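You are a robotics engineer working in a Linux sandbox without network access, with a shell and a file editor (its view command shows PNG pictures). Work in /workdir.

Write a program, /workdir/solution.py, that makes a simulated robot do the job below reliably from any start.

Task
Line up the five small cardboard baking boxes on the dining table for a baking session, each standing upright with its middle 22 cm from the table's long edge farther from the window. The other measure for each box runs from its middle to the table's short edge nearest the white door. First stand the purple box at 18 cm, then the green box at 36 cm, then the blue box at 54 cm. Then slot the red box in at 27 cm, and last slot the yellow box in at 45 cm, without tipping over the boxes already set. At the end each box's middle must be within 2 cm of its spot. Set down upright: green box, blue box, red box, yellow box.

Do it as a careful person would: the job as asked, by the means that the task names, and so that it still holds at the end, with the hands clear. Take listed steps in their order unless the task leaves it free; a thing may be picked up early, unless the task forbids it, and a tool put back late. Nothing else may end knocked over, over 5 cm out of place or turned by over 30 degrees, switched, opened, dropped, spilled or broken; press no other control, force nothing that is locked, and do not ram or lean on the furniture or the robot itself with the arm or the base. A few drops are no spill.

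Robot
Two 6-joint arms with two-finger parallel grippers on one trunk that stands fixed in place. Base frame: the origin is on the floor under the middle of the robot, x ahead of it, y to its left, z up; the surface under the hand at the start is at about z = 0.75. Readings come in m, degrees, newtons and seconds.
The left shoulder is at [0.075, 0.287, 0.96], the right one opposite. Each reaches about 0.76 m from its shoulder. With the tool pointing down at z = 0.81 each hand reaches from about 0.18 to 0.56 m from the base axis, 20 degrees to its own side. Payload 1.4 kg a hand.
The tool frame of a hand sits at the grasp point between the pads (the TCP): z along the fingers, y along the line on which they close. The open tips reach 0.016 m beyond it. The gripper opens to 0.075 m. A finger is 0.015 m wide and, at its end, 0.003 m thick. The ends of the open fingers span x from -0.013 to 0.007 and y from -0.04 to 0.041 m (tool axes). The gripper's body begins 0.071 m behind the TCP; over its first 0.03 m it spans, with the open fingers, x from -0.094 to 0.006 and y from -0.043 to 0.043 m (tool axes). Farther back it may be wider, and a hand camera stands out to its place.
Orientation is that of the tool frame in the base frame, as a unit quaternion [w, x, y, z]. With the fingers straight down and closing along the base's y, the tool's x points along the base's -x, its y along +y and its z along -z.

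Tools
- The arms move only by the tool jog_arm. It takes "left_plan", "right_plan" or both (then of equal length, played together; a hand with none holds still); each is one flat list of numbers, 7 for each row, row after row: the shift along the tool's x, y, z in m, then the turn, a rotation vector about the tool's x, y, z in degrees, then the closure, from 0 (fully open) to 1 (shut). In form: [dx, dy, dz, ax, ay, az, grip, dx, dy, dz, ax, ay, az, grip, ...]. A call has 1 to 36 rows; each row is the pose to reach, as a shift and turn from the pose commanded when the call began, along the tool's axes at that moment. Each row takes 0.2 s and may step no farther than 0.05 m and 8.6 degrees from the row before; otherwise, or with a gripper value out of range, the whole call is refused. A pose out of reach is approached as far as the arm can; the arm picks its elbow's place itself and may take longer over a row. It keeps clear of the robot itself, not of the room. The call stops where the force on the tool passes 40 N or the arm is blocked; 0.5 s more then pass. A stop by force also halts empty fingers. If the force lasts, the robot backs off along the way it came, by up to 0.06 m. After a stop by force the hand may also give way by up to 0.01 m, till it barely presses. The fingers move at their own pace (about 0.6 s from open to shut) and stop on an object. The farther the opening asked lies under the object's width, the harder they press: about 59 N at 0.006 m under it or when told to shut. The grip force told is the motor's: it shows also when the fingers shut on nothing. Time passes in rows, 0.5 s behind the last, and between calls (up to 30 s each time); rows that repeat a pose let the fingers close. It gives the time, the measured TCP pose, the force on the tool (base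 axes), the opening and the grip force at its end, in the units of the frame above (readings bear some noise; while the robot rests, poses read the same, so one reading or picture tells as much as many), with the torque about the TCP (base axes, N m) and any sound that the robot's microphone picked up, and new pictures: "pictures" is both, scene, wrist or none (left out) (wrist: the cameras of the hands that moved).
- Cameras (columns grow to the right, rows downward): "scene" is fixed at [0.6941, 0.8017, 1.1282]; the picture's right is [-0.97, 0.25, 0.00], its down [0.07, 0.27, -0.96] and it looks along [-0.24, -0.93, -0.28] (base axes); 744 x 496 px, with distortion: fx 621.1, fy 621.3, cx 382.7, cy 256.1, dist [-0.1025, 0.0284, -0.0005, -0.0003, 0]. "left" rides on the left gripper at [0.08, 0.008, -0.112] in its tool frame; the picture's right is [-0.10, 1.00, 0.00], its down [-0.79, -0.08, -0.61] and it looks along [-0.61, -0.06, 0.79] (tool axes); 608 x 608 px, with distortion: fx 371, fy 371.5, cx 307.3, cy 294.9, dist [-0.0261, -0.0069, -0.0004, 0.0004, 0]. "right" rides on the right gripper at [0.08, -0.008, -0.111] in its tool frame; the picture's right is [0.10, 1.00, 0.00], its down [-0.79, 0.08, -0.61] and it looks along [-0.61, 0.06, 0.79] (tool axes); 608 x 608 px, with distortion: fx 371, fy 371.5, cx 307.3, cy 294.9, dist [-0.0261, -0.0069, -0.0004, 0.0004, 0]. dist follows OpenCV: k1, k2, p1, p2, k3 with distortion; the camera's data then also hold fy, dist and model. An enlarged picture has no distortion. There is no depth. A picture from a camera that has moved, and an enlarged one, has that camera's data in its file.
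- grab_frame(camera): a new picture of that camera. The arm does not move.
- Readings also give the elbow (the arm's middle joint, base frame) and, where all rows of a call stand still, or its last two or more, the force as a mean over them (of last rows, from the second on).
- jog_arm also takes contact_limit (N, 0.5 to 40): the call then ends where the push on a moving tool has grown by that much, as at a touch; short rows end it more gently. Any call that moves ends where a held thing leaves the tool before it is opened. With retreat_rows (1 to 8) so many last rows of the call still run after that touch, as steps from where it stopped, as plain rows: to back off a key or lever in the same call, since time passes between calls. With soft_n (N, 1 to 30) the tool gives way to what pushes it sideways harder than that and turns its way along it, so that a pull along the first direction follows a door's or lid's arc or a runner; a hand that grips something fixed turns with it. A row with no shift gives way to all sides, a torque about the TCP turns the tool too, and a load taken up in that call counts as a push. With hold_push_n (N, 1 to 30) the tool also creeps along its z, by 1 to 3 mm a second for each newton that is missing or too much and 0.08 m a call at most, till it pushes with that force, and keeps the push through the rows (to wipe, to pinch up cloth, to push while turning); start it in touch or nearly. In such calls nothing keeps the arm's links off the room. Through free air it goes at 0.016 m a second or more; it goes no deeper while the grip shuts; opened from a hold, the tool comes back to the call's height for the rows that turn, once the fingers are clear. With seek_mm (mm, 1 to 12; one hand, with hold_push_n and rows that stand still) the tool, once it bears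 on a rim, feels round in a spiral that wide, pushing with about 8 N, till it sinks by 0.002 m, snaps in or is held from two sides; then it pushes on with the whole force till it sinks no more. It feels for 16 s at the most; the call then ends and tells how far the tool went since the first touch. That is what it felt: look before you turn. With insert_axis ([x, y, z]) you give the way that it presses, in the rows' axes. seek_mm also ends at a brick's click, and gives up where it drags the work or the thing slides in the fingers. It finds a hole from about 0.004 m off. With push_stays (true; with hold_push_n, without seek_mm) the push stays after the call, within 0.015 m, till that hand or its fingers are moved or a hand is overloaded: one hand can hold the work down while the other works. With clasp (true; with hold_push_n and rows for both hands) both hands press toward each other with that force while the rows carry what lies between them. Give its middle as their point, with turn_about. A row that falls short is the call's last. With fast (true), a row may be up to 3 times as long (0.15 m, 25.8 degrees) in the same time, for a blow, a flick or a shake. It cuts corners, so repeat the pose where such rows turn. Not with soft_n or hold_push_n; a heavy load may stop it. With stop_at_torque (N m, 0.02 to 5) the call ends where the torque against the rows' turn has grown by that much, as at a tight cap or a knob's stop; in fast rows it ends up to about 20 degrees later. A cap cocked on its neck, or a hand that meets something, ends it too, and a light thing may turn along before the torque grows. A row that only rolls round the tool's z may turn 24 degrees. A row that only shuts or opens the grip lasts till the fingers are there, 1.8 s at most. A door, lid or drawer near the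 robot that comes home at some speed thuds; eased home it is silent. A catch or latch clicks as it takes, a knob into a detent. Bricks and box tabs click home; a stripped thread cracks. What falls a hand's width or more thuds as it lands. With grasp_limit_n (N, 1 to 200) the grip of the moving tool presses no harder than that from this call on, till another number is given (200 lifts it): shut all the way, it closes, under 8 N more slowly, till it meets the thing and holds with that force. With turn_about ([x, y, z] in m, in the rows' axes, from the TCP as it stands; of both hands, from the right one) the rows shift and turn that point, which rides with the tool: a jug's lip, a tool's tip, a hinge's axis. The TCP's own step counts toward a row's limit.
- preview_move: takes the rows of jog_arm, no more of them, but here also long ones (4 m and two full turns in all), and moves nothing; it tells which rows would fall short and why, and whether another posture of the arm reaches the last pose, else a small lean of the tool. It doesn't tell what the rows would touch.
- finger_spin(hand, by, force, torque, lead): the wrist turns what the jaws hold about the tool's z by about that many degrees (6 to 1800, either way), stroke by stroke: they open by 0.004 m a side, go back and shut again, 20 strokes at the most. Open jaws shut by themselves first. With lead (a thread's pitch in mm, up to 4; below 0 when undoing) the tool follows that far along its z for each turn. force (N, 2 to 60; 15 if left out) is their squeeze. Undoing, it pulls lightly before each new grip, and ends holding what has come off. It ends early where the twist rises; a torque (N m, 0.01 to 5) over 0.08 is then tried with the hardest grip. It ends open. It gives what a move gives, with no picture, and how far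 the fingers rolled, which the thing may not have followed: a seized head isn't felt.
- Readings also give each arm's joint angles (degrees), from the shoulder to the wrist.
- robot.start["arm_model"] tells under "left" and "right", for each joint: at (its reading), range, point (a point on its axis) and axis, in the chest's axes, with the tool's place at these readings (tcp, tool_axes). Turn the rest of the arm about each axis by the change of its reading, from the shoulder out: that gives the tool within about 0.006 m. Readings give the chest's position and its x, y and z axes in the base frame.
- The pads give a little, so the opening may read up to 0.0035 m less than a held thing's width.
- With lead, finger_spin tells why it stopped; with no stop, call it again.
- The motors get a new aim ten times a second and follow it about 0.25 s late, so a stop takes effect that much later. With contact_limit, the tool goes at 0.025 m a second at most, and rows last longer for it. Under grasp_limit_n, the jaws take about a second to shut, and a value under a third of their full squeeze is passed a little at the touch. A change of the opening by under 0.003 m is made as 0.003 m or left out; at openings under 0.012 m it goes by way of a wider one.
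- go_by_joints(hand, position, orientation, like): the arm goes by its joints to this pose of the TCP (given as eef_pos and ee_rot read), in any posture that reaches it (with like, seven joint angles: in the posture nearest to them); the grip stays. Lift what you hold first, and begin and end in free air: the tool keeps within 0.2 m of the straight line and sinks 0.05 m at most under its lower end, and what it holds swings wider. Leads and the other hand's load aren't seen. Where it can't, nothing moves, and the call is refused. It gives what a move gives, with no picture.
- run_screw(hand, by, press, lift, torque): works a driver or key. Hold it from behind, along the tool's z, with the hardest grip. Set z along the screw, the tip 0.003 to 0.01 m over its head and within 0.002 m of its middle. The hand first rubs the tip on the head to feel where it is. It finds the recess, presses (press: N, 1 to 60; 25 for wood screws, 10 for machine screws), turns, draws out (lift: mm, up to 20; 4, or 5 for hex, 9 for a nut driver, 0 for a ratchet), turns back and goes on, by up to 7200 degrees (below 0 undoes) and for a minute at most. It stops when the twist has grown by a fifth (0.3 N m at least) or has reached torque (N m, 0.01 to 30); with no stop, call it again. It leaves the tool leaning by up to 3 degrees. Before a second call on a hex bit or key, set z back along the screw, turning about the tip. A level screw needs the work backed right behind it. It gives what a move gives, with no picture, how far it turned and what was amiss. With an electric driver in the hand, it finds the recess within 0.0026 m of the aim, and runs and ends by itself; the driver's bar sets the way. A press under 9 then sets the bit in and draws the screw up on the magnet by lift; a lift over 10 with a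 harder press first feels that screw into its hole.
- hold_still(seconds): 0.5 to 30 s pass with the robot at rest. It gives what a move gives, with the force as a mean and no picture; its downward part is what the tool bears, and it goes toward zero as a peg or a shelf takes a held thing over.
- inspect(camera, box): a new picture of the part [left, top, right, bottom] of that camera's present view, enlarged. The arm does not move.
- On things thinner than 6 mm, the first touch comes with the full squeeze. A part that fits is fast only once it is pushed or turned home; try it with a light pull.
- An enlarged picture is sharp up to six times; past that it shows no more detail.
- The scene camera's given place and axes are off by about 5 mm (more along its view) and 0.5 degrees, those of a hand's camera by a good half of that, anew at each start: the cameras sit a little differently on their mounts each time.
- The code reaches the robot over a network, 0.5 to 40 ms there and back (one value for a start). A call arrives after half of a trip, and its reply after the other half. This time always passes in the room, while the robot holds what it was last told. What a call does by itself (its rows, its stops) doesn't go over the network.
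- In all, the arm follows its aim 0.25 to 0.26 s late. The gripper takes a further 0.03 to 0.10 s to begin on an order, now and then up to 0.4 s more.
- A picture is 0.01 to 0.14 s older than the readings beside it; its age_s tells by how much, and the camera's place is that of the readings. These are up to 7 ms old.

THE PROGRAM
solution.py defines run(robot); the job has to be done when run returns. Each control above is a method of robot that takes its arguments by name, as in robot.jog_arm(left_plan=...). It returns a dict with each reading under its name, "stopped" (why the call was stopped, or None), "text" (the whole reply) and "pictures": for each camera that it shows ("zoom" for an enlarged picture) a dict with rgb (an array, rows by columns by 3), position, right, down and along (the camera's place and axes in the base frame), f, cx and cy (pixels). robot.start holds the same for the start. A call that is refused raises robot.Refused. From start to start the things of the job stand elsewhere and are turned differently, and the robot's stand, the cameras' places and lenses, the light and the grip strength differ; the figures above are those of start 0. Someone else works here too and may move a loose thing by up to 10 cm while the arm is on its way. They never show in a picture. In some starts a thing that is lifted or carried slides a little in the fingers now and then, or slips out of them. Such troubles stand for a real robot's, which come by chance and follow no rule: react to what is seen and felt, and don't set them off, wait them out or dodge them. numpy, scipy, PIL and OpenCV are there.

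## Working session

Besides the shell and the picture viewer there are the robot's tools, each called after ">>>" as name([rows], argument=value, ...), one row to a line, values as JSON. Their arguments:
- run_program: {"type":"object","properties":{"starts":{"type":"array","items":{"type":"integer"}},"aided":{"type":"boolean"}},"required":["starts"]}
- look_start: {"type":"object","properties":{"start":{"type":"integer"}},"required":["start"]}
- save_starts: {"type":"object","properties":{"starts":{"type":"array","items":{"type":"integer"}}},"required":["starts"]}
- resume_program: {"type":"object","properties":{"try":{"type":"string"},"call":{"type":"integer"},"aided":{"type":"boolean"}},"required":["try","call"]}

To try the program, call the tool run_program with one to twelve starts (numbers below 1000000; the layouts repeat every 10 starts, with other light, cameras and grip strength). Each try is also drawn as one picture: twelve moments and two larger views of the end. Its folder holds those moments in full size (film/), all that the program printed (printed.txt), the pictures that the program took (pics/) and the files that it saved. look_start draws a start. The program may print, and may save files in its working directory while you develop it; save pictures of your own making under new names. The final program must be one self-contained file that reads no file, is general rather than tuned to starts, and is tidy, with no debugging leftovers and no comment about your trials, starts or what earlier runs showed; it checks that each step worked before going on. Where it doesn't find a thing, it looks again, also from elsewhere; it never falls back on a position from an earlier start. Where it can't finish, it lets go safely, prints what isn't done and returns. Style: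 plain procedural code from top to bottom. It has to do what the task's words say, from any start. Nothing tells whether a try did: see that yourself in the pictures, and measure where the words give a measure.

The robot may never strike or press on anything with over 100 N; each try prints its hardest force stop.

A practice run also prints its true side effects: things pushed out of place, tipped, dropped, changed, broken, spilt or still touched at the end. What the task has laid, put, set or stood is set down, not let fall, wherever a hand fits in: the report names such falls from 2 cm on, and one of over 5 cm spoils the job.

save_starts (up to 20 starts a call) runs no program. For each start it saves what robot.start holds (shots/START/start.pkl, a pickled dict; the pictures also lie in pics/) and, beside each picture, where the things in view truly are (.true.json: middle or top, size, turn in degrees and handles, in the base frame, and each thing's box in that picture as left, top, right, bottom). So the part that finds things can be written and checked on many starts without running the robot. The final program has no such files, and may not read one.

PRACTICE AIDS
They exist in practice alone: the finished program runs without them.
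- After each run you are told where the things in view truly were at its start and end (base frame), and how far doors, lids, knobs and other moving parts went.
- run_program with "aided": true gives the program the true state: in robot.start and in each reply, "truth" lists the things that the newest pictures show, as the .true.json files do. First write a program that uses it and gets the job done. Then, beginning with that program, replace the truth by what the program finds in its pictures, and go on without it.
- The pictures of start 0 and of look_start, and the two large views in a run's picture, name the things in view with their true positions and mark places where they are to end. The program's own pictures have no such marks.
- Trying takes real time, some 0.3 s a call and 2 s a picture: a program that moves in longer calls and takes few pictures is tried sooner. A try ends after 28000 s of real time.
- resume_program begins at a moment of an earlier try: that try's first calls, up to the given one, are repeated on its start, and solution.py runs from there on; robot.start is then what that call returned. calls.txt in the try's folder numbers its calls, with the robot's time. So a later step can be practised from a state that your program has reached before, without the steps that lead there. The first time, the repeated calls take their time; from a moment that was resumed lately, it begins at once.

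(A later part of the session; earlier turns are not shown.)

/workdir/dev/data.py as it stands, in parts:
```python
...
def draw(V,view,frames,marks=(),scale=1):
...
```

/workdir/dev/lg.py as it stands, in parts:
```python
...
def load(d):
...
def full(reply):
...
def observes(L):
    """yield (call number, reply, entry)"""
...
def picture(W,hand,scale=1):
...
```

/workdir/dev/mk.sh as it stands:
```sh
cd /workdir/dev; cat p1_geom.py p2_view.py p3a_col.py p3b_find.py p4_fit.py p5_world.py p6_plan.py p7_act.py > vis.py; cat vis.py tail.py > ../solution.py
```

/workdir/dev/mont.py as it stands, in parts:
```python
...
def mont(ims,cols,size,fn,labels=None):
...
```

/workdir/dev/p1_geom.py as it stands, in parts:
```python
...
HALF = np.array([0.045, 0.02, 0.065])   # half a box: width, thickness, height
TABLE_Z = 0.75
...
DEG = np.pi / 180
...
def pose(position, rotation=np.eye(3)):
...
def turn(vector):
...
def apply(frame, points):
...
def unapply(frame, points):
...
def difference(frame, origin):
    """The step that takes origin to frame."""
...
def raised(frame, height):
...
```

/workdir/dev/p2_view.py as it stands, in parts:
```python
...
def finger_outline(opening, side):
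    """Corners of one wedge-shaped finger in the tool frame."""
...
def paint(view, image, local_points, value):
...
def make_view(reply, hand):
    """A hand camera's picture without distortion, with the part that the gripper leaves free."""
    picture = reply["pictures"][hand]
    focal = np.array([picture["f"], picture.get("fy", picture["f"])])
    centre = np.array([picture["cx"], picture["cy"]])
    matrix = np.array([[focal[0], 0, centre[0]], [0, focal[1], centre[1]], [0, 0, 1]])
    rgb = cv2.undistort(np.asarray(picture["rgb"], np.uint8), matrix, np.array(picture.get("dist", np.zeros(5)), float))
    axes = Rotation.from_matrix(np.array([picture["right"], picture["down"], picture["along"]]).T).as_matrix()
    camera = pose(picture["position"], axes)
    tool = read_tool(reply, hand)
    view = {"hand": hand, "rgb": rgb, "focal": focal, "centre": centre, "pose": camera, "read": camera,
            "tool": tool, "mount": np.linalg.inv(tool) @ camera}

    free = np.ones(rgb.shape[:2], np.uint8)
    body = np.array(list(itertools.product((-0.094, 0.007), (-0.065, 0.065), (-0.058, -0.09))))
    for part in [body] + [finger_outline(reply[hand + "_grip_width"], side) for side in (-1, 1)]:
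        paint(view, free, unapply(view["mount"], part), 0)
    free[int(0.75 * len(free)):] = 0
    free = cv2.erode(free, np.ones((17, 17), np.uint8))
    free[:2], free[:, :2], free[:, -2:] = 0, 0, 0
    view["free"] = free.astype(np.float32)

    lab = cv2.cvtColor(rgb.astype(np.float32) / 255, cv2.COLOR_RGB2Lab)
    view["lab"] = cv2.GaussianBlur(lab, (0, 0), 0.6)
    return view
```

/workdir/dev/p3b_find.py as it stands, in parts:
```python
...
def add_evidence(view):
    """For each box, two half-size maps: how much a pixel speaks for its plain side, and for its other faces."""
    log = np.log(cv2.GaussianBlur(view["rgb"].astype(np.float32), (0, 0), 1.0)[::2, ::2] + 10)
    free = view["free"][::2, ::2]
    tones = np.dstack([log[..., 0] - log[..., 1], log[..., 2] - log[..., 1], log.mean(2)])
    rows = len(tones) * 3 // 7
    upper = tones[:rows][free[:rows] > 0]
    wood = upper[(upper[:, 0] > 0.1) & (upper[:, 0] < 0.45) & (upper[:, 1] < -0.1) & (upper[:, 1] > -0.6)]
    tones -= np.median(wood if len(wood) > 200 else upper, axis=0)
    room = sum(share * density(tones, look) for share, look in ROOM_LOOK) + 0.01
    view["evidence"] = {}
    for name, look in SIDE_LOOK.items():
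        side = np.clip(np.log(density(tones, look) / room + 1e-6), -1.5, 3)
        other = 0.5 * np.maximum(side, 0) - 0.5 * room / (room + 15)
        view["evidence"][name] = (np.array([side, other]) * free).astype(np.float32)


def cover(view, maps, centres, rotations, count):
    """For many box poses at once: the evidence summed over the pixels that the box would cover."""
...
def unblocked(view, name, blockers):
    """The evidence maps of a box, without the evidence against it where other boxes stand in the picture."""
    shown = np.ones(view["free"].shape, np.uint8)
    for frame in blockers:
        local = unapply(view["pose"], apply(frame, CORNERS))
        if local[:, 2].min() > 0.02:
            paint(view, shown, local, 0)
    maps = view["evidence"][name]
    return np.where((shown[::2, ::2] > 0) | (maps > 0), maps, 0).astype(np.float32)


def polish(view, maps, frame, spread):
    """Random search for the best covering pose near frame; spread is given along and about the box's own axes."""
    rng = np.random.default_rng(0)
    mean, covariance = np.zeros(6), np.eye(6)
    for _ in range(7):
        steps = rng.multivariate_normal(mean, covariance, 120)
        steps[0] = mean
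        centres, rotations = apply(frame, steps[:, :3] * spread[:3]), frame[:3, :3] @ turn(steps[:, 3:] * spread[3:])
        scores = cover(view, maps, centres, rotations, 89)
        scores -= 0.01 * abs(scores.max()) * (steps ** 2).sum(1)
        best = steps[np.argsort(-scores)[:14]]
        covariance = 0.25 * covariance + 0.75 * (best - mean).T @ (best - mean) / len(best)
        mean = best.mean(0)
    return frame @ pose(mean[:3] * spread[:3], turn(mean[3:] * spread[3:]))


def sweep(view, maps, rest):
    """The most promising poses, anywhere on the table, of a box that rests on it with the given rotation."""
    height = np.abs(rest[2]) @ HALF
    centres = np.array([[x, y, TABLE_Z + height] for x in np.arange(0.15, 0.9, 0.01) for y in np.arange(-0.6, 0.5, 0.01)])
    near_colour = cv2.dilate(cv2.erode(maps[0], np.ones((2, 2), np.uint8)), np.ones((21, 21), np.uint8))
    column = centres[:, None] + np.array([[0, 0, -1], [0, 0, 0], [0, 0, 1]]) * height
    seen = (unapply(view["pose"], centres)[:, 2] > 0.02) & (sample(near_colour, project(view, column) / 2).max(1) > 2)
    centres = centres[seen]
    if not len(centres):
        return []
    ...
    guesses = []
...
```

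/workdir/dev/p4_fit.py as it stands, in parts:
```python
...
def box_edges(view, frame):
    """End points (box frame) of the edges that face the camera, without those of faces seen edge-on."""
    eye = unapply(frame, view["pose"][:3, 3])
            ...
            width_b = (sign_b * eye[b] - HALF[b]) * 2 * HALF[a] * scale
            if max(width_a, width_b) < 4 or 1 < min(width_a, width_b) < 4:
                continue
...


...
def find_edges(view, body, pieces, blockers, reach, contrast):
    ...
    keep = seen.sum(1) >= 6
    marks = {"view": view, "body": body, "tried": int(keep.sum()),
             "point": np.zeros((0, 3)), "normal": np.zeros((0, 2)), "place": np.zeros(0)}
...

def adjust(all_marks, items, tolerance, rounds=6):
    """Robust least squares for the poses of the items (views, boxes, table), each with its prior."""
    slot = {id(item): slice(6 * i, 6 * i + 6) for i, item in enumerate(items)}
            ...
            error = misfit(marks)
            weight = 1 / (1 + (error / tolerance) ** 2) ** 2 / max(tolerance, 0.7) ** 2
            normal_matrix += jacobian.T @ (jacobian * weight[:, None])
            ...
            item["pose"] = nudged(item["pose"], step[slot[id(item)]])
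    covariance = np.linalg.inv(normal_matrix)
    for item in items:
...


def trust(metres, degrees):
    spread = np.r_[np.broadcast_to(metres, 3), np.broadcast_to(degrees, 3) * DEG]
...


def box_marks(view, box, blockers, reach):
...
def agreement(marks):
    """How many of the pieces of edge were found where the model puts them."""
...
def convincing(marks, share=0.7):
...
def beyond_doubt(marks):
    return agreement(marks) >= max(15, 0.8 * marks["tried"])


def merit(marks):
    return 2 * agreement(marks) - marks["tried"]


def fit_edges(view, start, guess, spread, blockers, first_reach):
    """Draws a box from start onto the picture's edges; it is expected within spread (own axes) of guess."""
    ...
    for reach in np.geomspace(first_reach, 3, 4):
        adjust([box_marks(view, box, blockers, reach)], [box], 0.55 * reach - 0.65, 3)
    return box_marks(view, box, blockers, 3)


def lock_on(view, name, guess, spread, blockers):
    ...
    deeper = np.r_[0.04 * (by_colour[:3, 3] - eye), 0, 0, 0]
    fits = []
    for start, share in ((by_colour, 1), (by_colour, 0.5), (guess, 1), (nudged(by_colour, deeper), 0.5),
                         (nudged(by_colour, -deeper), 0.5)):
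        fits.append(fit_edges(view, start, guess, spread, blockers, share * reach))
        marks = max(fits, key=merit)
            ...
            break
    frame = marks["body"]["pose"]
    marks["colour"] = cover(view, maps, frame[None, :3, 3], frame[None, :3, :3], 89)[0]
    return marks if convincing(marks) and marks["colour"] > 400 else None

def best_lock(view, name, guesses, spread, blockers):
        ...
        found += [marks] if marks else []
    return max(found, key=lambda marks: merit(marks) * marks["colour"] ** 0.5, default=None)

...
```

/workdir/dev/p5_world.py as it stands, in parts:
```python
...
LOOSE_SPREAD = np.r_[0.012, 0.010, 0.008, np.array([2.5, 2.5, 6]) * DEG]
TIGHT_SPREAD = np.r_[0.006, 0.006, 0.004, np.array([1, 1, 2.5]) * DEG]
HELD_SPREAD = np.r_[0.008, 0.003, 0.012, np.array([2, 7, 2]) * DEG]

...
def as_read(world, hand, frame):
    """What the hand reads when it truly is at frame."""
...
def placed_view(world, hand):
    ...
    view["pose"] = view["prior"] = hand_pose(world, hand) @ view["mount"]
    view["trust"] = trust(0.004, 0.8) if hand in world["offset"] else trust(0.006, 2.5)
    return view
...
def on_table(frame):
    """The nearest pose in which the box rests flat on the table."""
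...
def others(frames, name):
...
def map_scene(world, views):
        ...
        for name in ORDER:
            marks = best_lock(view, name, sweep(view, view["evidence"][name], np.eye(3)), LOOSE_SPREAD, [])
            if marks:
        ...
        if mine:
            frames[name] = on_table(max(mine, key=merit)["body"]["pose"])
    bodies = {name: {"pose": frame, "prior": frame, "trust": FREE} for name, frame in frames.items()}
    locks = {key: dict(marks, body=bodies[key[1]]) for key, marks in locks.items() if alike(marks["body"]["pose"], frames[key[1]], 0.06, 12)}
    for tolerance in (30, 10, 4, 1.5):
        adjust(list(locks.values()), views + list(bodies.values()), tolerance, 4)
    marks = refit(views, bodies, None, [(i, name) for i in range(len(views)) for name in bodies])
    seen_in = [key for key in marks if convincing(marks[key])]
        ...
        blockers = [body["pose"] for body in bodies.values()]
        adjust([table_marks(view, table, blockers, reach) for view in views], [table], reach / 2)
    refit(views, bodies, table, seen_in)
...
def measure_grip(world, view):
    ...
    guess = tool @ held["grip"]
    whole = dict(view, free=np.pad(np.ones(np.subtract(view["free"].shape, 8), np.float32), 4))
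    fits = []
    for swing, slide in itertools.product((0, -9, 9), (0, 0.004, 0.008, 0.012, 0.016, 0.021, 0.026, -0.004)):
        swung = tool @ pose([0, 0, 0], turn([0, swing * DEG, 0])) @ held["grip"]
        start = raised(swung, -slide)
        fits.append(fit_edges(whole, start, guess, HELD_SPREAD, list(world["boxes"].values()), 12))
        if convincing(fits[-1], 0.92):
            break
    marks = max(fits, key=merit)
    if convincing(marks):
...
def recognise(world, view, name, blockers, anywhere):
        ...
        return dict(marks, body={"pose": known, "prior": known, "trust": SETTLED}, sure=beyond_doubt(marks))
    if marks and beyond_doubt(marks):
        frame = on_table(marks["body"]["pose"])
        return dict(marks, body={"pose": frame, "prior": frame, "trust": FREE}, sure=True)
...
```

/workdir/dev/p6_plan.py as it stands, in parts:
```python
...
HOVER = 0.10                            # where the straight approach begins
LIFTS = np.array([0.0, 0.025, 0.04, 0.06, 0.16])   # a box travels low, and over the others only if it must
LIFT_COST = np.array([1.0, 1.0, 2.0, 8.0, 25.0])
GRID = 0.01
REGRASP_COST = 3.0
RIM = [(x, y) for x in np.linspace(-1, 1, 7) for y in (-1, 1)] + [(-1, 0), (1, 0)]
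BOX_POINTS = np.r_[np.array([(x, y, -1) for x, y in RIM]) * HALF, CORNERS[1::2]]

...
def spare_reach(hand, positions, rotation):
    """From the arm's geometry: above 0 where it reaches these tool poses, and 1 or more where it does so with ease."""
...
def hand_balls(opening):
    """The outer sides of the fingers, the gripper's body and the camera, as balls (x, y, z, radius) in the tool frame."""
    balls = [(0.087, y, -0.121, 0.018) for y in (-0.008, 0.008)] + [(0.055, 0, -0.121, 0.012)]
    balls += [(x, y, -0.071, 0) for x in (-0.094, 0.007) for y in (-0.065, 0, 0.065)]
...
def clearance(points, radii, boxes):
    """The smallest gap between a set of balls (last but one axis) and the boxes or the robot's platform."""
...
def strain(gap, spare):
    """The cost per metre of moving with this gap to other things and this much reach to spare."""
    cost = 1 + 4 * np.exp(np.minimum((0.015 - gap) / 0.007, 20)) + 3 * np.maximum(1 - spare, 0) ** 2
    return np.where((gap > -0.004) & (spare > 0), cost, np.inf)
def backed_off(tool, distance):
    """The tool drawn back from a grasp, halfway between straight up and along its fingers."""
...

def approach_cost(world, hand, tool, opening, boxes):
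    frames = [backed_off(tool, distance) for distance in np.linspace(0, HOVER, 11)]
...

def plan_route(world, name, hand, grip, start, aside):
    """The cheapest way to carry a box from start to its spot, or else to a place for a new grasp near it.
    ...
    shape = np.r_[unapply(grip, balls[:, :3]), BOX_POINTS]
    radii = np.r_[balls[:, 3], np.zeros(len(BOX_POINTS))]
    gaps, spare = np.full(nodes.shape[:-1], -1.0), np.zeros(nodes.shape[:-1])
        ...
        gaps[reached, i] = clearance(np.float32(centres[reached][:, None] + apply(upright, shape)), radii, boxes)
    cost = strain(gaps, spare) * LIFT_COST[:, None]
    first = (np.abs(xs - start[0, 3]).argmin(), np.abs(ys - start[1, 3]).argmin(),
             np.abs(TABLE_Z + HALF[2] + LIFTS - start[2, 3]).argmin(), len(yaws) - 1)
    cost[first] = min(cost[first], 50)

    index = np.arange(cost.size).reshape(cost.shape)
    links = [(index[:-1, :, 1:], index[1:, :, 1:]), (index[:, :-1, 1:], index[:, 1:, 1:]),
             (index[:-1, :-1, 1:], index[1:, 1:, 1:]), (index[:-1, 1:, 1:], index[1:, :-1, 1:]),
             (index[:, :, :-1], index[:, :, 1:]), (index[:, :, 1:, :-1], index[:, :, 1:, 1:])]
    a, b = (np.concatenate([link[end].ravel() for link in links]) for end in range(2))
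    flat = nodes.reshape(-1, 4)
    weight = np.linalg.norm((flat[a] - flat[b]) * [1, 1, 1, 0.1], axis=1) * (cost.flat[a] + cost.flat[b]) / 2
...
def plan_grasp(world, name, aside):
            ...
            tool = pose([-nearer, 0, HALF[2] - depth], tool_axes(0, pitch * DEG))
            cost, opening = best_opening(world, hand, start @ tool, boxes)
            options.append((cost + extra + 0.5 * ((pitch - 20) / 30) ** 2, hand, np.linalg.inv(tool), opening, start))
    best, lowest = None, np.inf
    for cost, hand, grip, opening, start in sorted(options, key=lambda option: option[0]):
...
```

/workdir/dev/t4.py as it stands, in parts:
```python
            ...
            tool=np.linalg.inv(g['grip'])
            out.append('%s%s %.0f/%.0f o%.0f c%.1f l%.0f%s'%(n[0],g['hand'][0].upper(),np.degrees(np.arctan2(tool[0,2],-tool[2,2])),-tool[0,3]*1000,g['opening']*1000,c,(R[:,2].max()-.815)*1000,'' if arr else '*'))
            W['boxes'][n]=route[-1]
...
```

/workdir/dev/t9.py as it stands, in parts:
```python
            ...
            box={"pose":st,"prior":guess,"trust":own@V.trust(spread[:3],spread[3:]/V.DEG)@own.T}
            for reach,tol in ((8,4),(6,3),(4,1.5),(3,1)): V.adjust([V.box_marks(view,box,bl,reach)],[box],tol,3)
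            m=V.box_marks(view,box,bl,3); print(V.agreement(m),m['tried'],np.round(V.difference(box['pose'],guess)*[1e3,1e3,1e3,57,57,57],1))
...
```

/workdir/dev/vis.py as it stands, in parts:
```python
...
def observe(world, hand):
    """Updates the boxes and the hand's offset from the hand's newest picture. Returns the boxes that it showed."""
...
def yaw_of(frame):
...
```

View /workdir/dev/m1.png

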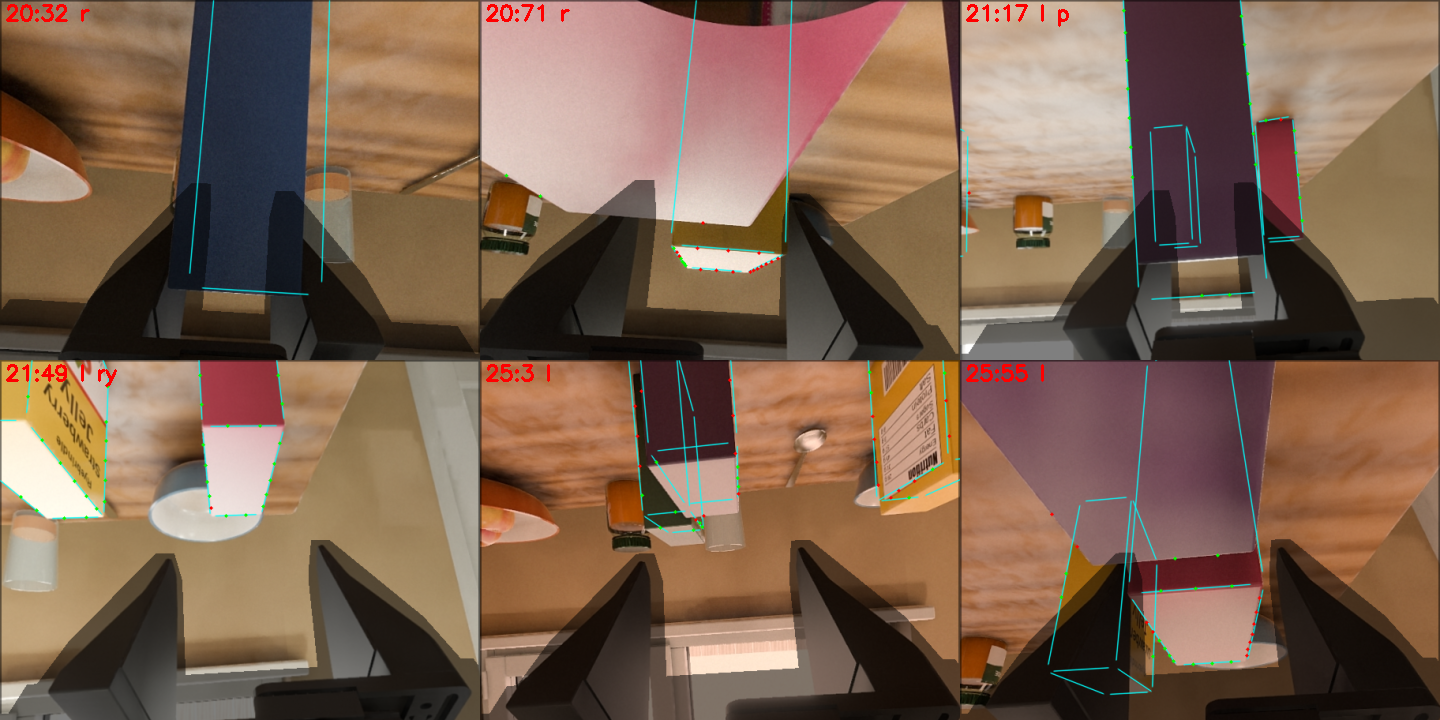

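```bash
cd /workdir/dev; python - <<'E'
s=open('p2_view.py').read()
a=s.index('    free = np.ones(rgb.shape[:2], np.uint8)'); b=s.index('    lab = cv2.cvtColor')
s=s[:a]+'''    body = np.array(list(itertools.product((-0.094, 0.007), (-0.065, 0.065), (-0.058, -0.09))))
    fingers = [finger_outline(reply[hand + "_grip_width"], side) for side in (-1, 1)]
    for key, parts in (("free", [body] + fingers), ("free_of_body", [body])):
        free = np.ones(rgb.shape[:2], np.uint8)
        for part in parts:
            paint(view, free, unapply(view["mount"], part), 0)
        free[int(0.75 * len(free)):] = 0
        free = cv2.erode(free, np.ones((17, 17), np.uint8))
        free[:2], free[:, :2], free[:, -2:] = 0, 0, 0
        view[key] = free.astype(np.float32)

'''+s[b:]
open('p2_view.py','w').write(s)
s=open('p5_world.py').read()
s=s.replace('''dict(view, free=np.pad(np.ones(np.subtract(view["free"].shape, 8), np.float32), 4))''','''dict(view, free=view["free_of_body"])''')
s=s.replace('''    for swing, slide in itertools.product((0, -9, 9), (0, 0.004, 0.008, 0.012, 0.016, 0.021, 0.026, -0.004)):
        swung = tool @ pose([0, 0, 0], turn([0, swing * DEG, 0])) @ held["grip"]
''','''    for (swing, aside), slide in itertools.product(((0, 0), (0, -0.004), (0, 0.004), (-9, 0), (9, 0)),
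                                                   (0, 0.005, 0.01, 0.015, 0.02, 0.026, -0.005)):
        swung = tool @ pose([0, aside, 0], turn([0, swing * DEG, 0])) @ held["grip"]
''').replace('list(world["boxes"].values()), 12))','list(world["boxes"].values()), 14))')
s=s.replace("TIGHT_SPREAD = np.r_[0.006, 0.006, 0.004,","TIGHT_SPREAD = np.r_[0.007, 0.007, 0.007,")
s=s.replace("HELD_SPREAD = np.r_[0.008, 0.003,","HELD_SPREAD = np.r_[0.008, 0.004,")
open('p5_world.py','w').write(s)
s=open('p3b_find.py').read()
s=s.replace("scores -= 0.01 * abs","scores -= 0.005 * abs")
open('p3b_find.py','w').write(s)
E
sh mk.sh; export OMP_NUM_THREADS=1 OPENBLAS_NUM_THREADS=1; python reg.py '006_*'; python - <<'E'
from lg import *
L=load('006_start21')
print([(n,e[1][0][0],round(V.yaw_of(e[3]['boxes']['red'])/V.DEG,1)) for n,r,e in observes(L) if n<51 and 'red' in e[4]])
E
```

```text
006_start20 shown 165->170 dz 0.0+-1.3 cpu/obs 0.7  58:p moved [134, 75] 71:no-y
006_start21 shown 156->160 dz 0.9+-3.1 cpu/obs 0.6  16:dz10 17:dz13 19:dz6 49:r moved [0, -3]
006_start22 shown 133->132 dz 0.7+-1.7 cpu/obs 0.6  
006_start23 shown 154->150 dz 0.1+-1.3 cpu/obs 0.6  
006_start24 shown 152->146 dz -0.6+-1.2 cpu/obs 0.6  
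006_start25 shown 194->197 dz 0.6+-2.8 cpu/obs 0.6  3:no-p 18:dz13 19:dz7 20:dz6 55:no-r 75:g moved [-39, -8] 76:g moved [-39, -8]
[(8, 'r', np.float64(8.6)), (23, 'r', np.float64(8.6)), (30, 'r', np.float64(8.7)), (31, 'r', np.float64(8.9)), (32, 'r', np.float64(9.2)), (33, 'r', np.float64(9.3)), (36, 'r', np.float64(8.1)), (48, 'r', np.float64(8.1)), (49, 'l', np.float64(-0.5)), (50, 'r', np.float64(-0.4))]
```

```bash
cd /workdir/dev; sh multi.sh "006_start20 58" "006_start21 16" "006_start25 18"; cp m1.png m2.png; sed -i 's/((8,4),(6,3),(4,1.5),(3,1))/((20,10),(10,5),(5.5,2.4),(3,1))/' t9.py; python t9.py 006_start25 3 purple; python -c "
import cv2,numpy as np
a,b=cv2.imread('m2.png'),cv2.imread('m1.png'); cv2.imwrite('m1.png',np.vstack([a[:,:1400],b]))"
```

```text
20:58 l yp ['y 19/19', 'p 14/17', 'r 0/4']
21:16 l yp ['g 0/9', 'y 19/23', 'r 3/9', 'H 15/15']
25:18 l yp ['y 11/11', 'g 2/2', 'H 13/13']
[-5.2 -7.6  7.2  0.1  0.5  1.2]
11.778762016921913 26 [-5.4 -9.4 10.6  0.3 -0.   2. ]
0.13157395487469187 18 [ 0.1 -3.   1.8  0.1  0.   0.1]
```

View /workdir/dev/m1.png

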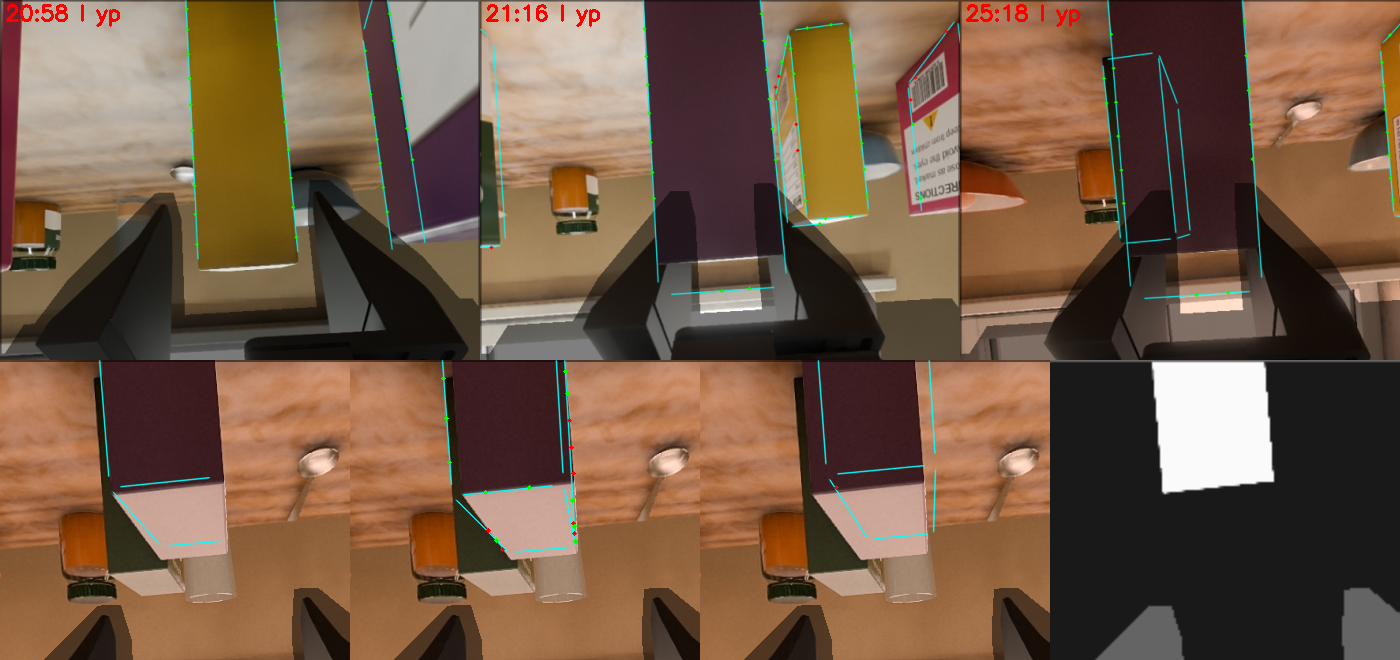

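```bash
cd /workdir/dev; python - <<'E'
s=open('p3b_find.py').read()
s=s.replace('''view["evidence"][name] = (np.array([side, other]) * free).astype(np.float32)''','''view["evidence"][name] = np.array([side, other], np.float32)''')
s=s.replace('''    """The evidence maps of a box, without the evidence against it where other boxes stand in the picture."""''','''    """The evidence maps of a box, without the gripper, and with nothing against it where other boxes stand."""''')
s=s.replace('''    maps = view["evidence"][name]
''','''    maps = view["evidence"][name] * view["free"][::2, ::2]
''')
s=s.replace('''    mean, covariance = np.zeros(6), np.eye(6)
''','''    mean, covariance = np.zeros(6), np.eye(6)
    count = 233 if np.linalg.norm(frame[:3, 3] - view["pose"][:3, 3]) < 0.3 else 89
''').replace("scores = cover(view, maps, centres, rotations, 89)","scores = cover(view, maps, centres, rotations, count)")
s=s.replace('''def sweep(view, maps, rest):
    """The most promising poses, anywhere on the table, of a box that rests on it with the given rotation."""
''','''def sweep(view, name, rest=np.eye(3)):
    """The most promising poses, anywhere on the table, of a box that rests on it with the given rotation."""
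    maps = unblocked(view, name, [])
''')
open('p3b_find.py','w').write(s)

s=open('p4_fit.py').read()
s=s.replace('''"tried": int(keep.sum()),''','''"tried": int(keep.sum()), "in_view": keep.mean(),''')
s=s.replace('''    return agreement(marks) >= max(15, 0.8 * marks["tried"])''','''    return agreement(marks) >= max(15, 0.8 * marks["tried"]) and marks["in_view"] > 0.55''')
s=s.replace('''def merit(marks):
    return 2 * agreement(marks) - marks["tried"]
''','''def merit(marks):
    return (agreement(marks) / (marks["tried"] + 2)) ** 2 * max(marks["colour"], 1)
''')
s=s.replace('''def fit_edges(view, start, guess''','''def fit_edges(view, maps, start, guess''')
s=s.replace('''0.55 * reach - 0.65, 3)
    return box_marks(view, box, blockers, 3)
''','''0.55 * reach - 0.65, 3)
    colour = cover(view, maps, box["pose"][None, :3, 3], box["pose"][None, :3, :3], 610)[0]
    return dict(box_marks(view, box, blockers, 3), colour=colour)
''')
s=s.replace("fit_edges(view, start, guess, spread, blockers, share * reach)","fit_edges(view, maps, start, guess, spread, blockers, share * reach)")
s=s.replace('''    frame = marks["body"]["pose"]
    marks["colour"] = cover(view, maps, frame[None, :3, 3], frame[None, :3, :3], 89)[0]
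''','')
s=s.replace('''key=lambda marks: merit(marks) * marks["colour"] ** 0.5, default=None)''','key=merit, default=None)')
s=s.replace("((by_colour, 1), (by_colour, 0.5), (guess, 1),","((by_colour, 0.5), (by_colour, 1), (guess, 1),")
open('p4_fit.py','w').write(s)

s=open('p5_world.py').read()
s=s.replace('''sweep(view, view["evidence"][name], np.eye(3))''','sweep(view, name)')
s=s.replace('''on_table(max(mine, key=merit)["body"]["pose"])''','''on_table(max(mine, key=lambda marks: 2 * agreement(marks) - marks["tried"])["body"]["pose"])''')
s=s.replace('''    fits = []
    for (swing''','''    blockers = list(world["boxes"].values())
    maps = unblocked(whole, held["name"], [])
    fits = []
    for (swing''')
s=s.replace('''        start = raised(swung, -slide)
        fits.append(fit_edges(whole, start, guess, HELD_SPREAD, list(world["boxes"].values()), 14))
        if convincing(fits[-1], 0.92):
            break
''','''        fits.append(fit_edges(whole, maps, raised(swung, -slide), guess, HELD_SPREAD, blockers, 14))
''')
s=s.replace('''    if marks and beyond_doubt(marks):
        frame = on_table''','''    if marks and anywhere and beyond_doubt(marks):
        frame = on_table''')
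open('p5_world.py','w').write(s)
E
sh mk.sh; export OMP_NUM_THREADS=1 OPENBLAS_NUM_THREADS=1; python reg.py '006_*' '005_*'
```

```text
006_start20 shown 165->169 dz -0.2+-0.9 cpu/obs 0.8  71:no-y
006_start21 shown 156->160 dz 0.4+-2.5 cpu/obs 0.8  17:dz14 49:r moved [0, -3]
006_start22 shown 133->132 dz 0.6+-1.7 cpu/obs 0.8  
006_start23 shown 154->150 dz 0.2+-1.3 cpu/obs 0.8  
006_start24 shown 152->146 dz -0.6+-1.2 cpu/obs 0.7  
006_start25 shown 194->196 dz -0.2+-1.2 cpu/obs 0.8  3:no-p 55:no-r
005_start2 shown 191->184 dz -0.5+-1.4 cpu/obs 0.9  41:y moved [7, -39] 57:y moved [-16, -21] 70:y moved [-41, -27] 71:r moved [-56, -63] 72:y moved [-39, -28]
```

```bash
cd /workdir/dev; cat > t9.py <<'E'
from lg import *
import sys
L=load(sys.argv[1]); real=V.fit_edges; rec=[]
def spy(view,maps,start,guess,*a):
    m=real(view,maps,start,guess,*a); rec.append((m,start,guess,maps)); return m
V.fit_edges=spy
for n,r,e in observes(L):
    if n==int(sys.argv[2]):
        W=copy.deepcopy(e[2]); W['reply']=full(r); V.observe(W,e[1][0]); break
ims=[]
for m,st,g,maps in rec[:int(sys.argv[3])]:
    print('%.0f/%d col %.0f'%(V.agreement(m),m['tried'],m['colour']),np.round(V.difference(st,g)*[1e3,1e3,1e3,57,57,57]).astype(int),np.round(V.difference(m['body']['pose'],g)*[1e3,1e3,1e3,57,57,57]).astype(int))
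    ims.append(draw(V,m['view'],[m['body']['pose']],[m])[:400,100:450])
ims=ims[:3]+[cv2.resize(np.dstack([np.clip(rec[0][3][0]*50+100,0,255).astype(np.uint8)]*3),None,fx=2,fy=2)[:400,100:450]]
mont(ims,4,(350,400),sys.argv[4])
E
python t9.py 006_start21 17 7 m2.png; python t9.py 006_start25 3 5 m1.png;  python -c "
import cv2,numpy as np
a,b=cv2.imread('m2.png'),cv2.imread('m1.png'); cv2.imwrite('m1.png',np.vstack([a,b]))"
```

```text
18/20 col 141264 [0 0 0 0 0 0] [0 0 1 0 0 0]
18/20 col 141259 [ 0  0 -5  0  0  0] [0 0 1 0 0 0]
18/20 col 141513 [  0   0 -10   0   0   0] [0 0 0 0 0 0]
17/20 col 142088 [  0   0 -15   0   0   0] [0 0 0 0 0 0]
17/20 col 142069 [  0   0 -20   0   0   0] [0 0 0 0 0 0]
17/20 col 141989 [  0   0 -26   0   0   0] [0 0 0 0 0 0]
21/22 col 135050 [0 0 5 0 0 0] [0 0 7 0 0 0]
0/19 col 40702 [-4 -8  8  0  0  1] [-4 -9 11  0 -1 -1]
0/19 col 40691 [-4 -8  8  0  0  1] [-4 -9 11  0 -1 -1]
0/18 col 29027 [0 0 0 0 0 0] [ 0 -2  1  0  0  0]
0/11 col 38352 [ 3 -8  4  0  0  1] [-1 -8  2  0  0  1]
0/19 col 40688 [-11  -7  13   0   0   1] [-4 -9 11  0 -1 -1]
```

View /workdir/dev/m1.png

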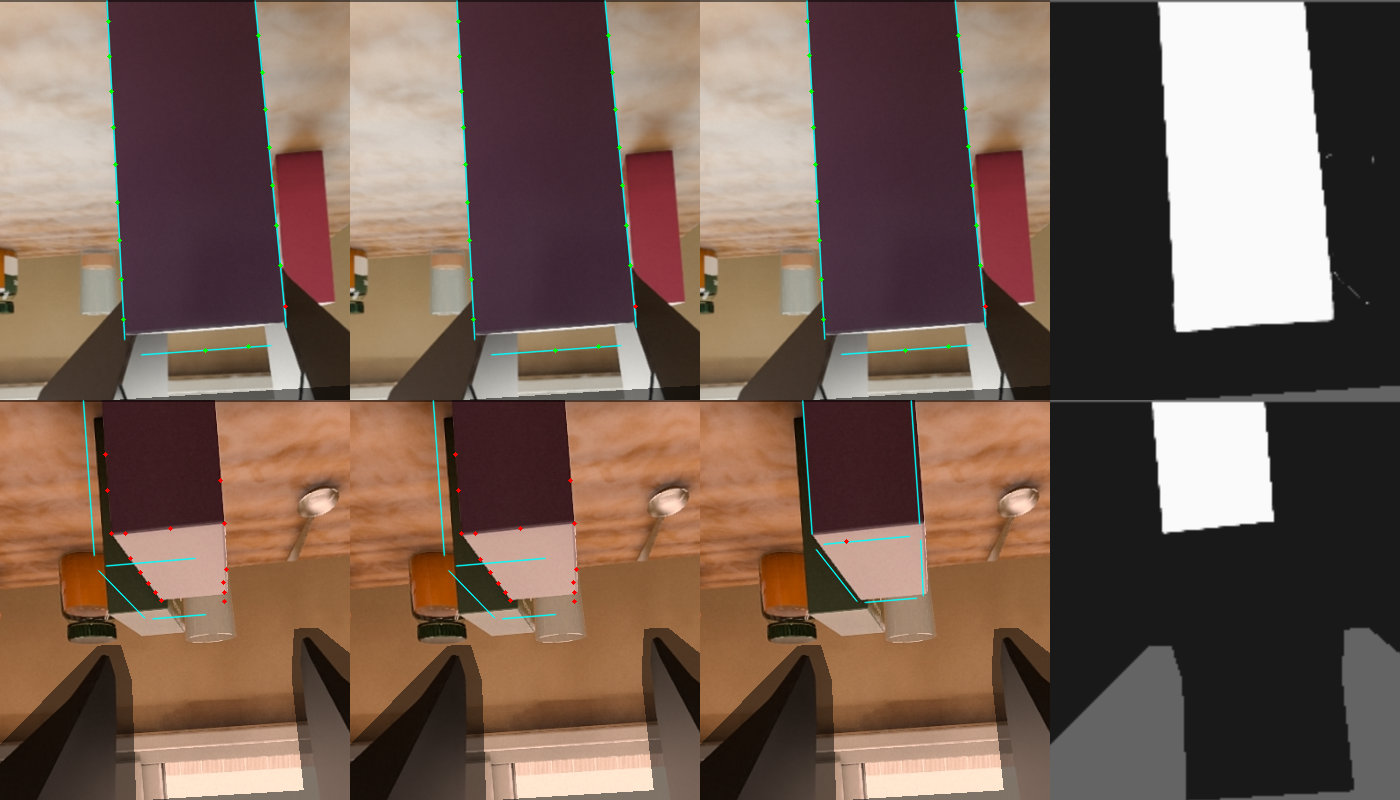

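```bash
cd /workdir/dev; python - <<'E'
s=open('p4_fit.py').read()
s=s.replace('''    """End points (box frame) of the edges that face the camera, without those of faces seen edge-on."""''','''    """End points (box frame) of the edges that face the camera, without those of distant faces seen edge-on."""''')
s=s.replace("max(width_a, width_b) < 4 or 1 < min(width_a, width_b) < 4","max(width_a, width_b) < 4 or 1 < min(width_a, width_b) < 4 and np.linalg.norm(eye) > 0.25")
s=s.replace('''def adjust(all_marks, items, tolerance, rounds=6):
    """Robust least squares for the poses of the items (views, boxes, table), each with its prior."""''','''def adjust(all_marks, items, tolerance, rounds, noise=None):
    """Robust least squares for the poses of the items (views, boxes, table), each with its prior.

    Marks that are off by much more than tolerance count for little; noise is their accuracy (both in pixels).
    """''')
s=s.replace("/ max(tolerance, 0.7) ** 2","/ (noise or tolerance) ** 2")
a=s.index('    covariance = np.linalg.inv(normal_matrix)'); b=s.index('def trust(')
s=s[:a]+'''

def reconcile(all_marks, items):
    """Adjusts the items to marks that were found one box at a time."""
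    for tolerance in (100, 20, 6, 2):
        adjust(all_marks, items, tolerance, 3, 1.5)


'''+s[b:]
open('p4_fit.py','w').write(s)
s=open('p5_world.py').read()
s=s.replace('''    for tolerance in (30, 10, 4, 1.5):
        adjust(list(locks.values()), views + list(bodies.values()), tolerance, 4)
''','''    reconcile(list(locks.values()), views + list(bodies.values()))
''')
s=s.replace('''        for tolerance in (30, 10, 4, 1.5):
            adjust(list(locks.values()), [view] + [marks["body"] for marks in locks.values()], tolerance, 3)
''','''        reconcile(list(locks.values()), [view] + [marks["body"] for marks in locks.values()])
''')
s=s.replace("[table], reach / 2)","[table], reach / 2, 6)")
s=s.replace("trust(0.004, 0.8) if hand","trust(0.005, 0.8) if hand")
open('p5_world.py','w').write(s)

s=open('p6_plan.py').read()
s=s.replace('''REGRASP_COST = 3.0
''','''REGRASP_COST = 3.0
BOX_MARGIN = 0.015                      # room for the soft joints' straying, round the carried box
''')
s=s.replace("[(0.087, y, -0.121, 0.018) for y in (-0.008, 0.008)] + [(0.055, 0, -0.121, 0.012)]","[(0.087, y, -0.121, 0.026) for y in (-0.008, 0.008)] + [(0.055, 0, -0.121, 0.018)]")
s=s.replace("np.minimum((0.015 - gap) / 0.007, 20)","np.minimum((0.013 - gap) / 0.005, 20)")
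s=s.replace("np.zeros(len(BOX_POINTS))]","np.full(len(BOX_POINTS), BOX_MARGIN)]")
a=s.index('    cost = strain(gaps, spare) * LIFT_COST'); b=s.index('    index = np.arange(cost.size)')
s=s[:a]+'''    first = (np.abs(xs - start[0, 3]).argmin(), np.abs(ys - start[1, 3]).argmin(),
             np.abs(TABLE_Z + HALF[2] + LIFTS - start[2, 3]).argmin(), len(yaws) - 1)
    # Where a box starts or ends close to another, that much closeness has to be put up with.
    for end, gap in ((start, max(gaps[first], -0.02)), (goal, clearance(apply(goal, BOX_POINTS), BOX_MARGIN, boxes))):
        nearness = np.maximum(1 - np.linalg.norm(nodes[..., :2] - end[:2, 3], axis=-1) / 0.05, 0)
        gaps += np.clip(0.008 - gap, 0, 0.025) * nearness
    cost = strain(gaps, spare) * LIFT_COST[:, None]
    cost[first] = min(cost[first], 50)

'''+s[b:]
a=s.index('def approach_cost'); b=s.index('def plan_route')
s=s[:a]+'''def approach(tool):
    return [backed_off(tool, distance) for distance in np.linspace(0, HOVER, 11)]


def best_opening(tool, boxes):
    """(cost, opening) for the straight way to or from a grasp: wide where there is room, less beside a neighbour."""
    options = []
    for opening in (0.075, 0.068, 0.062, 0.057, 0.053):
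        balls = hand_balls(opening)
        gaps = clearance(np.array([apply(frame, balls[:, :3]) for frame in approach(tool)]), balls[:, 3], boxes)
        options.append((HOVER * strain(gaps, 1).mean() + 0.3 * ((0.075 - opening) / 0.015) ** 2, opening))
    return min(options)


'''+s[b:]
s=s.replace('''            cost, opening = best_opening(world, hand, start @ tool, boxes)
            options.append((cost + extra + 0.5 * ((pitch - 20) / 30) ** 2, hand, np.linalg.inv(tool), opening, start))
''','''            read = np.array([as_read(world, hand, frame) for frame in approach(start @ tool)])
            extra += HOVER * strain(1, spare_reach(hand, read[:, :3, 3], read[0, :3, :3])).mean()
            if np.isfinite(extra):
                cost, opening = best_opening(start @ tool, boxes)
                options.append((cost + extra + 0.5 * ((pitch - 20) / 30) ** 2, hand, np.linalg.inv(tool), opening, start))
''')
open('p6_plan.py','w').write(s)
s=open('t4.py').read()
s=s.replace("out.append('%s%s %.0f/%.0f o%.0f c%.1f l%.0f%s'%(","gap=min(V.clearance(V.apply(r,V.BOX_POINTS),0,V.others(W['boxes'],n)) for r in route); out.append('g%.0f '%(gap*1000)+'%s%s %.0f/%.0f o%.0f c%.1f l%.0f%s'%(")
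open('t4.py','w').write(s)
E
sh mk.sh; export OMP_NUM_THREADS=1 OPENBLAS_NUM_THREADS=1; python reg.py '006_start2[015]'; python t4.py
```

```text
006_start20 shown 165->167 dz -0.1+-0.9 cpu/obs 0.9  66:y moved [0, 27] 66:y moved [-3, 19] 71:no-y
006_start21 shown 156->160 dz 0.1+-1.0 cpu/obs 0.9  49:r moved [0, -4]
006_start25 shown 194->200 dz -0.2+-1.3 cpu/obs 0.8  55:no-r
0 30s g37 pR 35/-0 o75 c0.4 l25 | g28 gR 30/0 o75 c0.4 l25 | g140 bR 45/0 o75 c0.4 l25 | g49 rL 25/-0 o75 c5.6 l25* | g49 rL 15/-0 o75 c5.4 l0* | g49 rL 15/-0 o75 c5.4 l0* | g49 rL 15/-0 o75 c5.4 l0* | g47 yL 35/-0 o75 c5.8 l25* | g34 yR 35/-0 o75 c0.7 l25
1 6s g26 pL 45/12 o53 c0.7 l25 | g95 gR 30/0 o75 c0.2 l25 | g140 bR 20/0 o75 c0.1 l25 | g17 rL 35/-0 o75 c2.5 l25 | g37 yL 40/0 o75 c1.2 l40
2 6s g44 pR 40/0 o75 c0.6 l25 | g82 gR 20/0 o75 c0.2 l25 | g127 bR 20/0 o75 c0.2 l25 | g23 rL 20/0 o53 c1.2 l25 | g31 yL 25/-0 o75 c0.6 l25
3 6s g45 pR 30/0 o75 c0.3 l25 | g46 gR 20/0 o68 c0.3 l25 | g140 bR 20/0 o75 c0.2 l25 | g24 rL 20/0 o75 c0.8 l25 | g25 yL 45/0 o75 c3.3 l40
4 5s g60 pL 25/-0 o75 c0.3 l25 | g17 gR 20/0 o75 c0.7 l25 | g140 bR 20/0 o75 c0.1 l25 | g28 rL 25/-0 o75 c0.5 l25 | g44 yL 35/-0 o75 c0.5 l25
5 16s g21 pR 55/0 o75 c1.0 l25 | g122 gR 55/0 o75 c0.4 l25 | g139 bR 20/0 o75 c0.2 l25 | g22 rL 20/0 o75 c5.9 l25* | g42 rL 20/0 o75 c5.4 l0* | g42 rL 20/0 o75 c5.4 l0* | g42 rL 20/0 o75 c5.4 l0* | g21 yL 40/12 o68 c1.4 l25
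6 21s g43 pR 45/0 o75 c0.5 l25 | g25 gR 15/-0 o75 c0.6 l25 | g140 bR 20/0 o75 c0.1 l25 | g44 rL 20/0 o75 c5.3 l25* | g44 rL 20/0 o75 c5.1 l0* | g44 rL 20/0 o75 c5.1 l0* | g44 rL 20/0 o75 c5.1 l0* | g34 yR 35/-0 o75 c0.5 l25
7 18s g22 pL 30/0 o53 c0.6 l25 | g79 gR 25/-0 o75 c0.2 l25 | g139 bR 35/-0 o75 c0.3 l25 | g45 rL 20/0 o75 c5.5 l25* | g45 rL 20/0 o75 c5.3 l0* | g45 rL 20/0 o75 c5.3 l0* | g45 rL 20/0 o75 c5.3 l0* | g36 yL 30/0 o68 c0.5 l25
8 31s g23 pL 45/0 o75 c0.7 l25 | g140 gR 45/0 o75 c0.3 l25 | g139 bR 20/0 o75 c0.2 l25 | g52 rL 30/0 o75 c5.6 l25* | g52 rL 20/0 o75 c5.4 l0* | g52 rL 20/0 o75 c5.4 l0* | g52 rL 20/0 o75 c5.4 l0* | g47 yL 35/12 o75 c5.8 l25* | g25 yR 40/0 o75 c1.4 l40
9 5s g50 pL 40/0 o75 c0.3 l25 | g105 gR 30/0 o75 c0.3 l25 | g140 bR 20/0 o75 c0.3 l25 | g26 rL 40/0 o75 c0.9 l40 | g32 yL 40/0 o75 c1.0 l40
```

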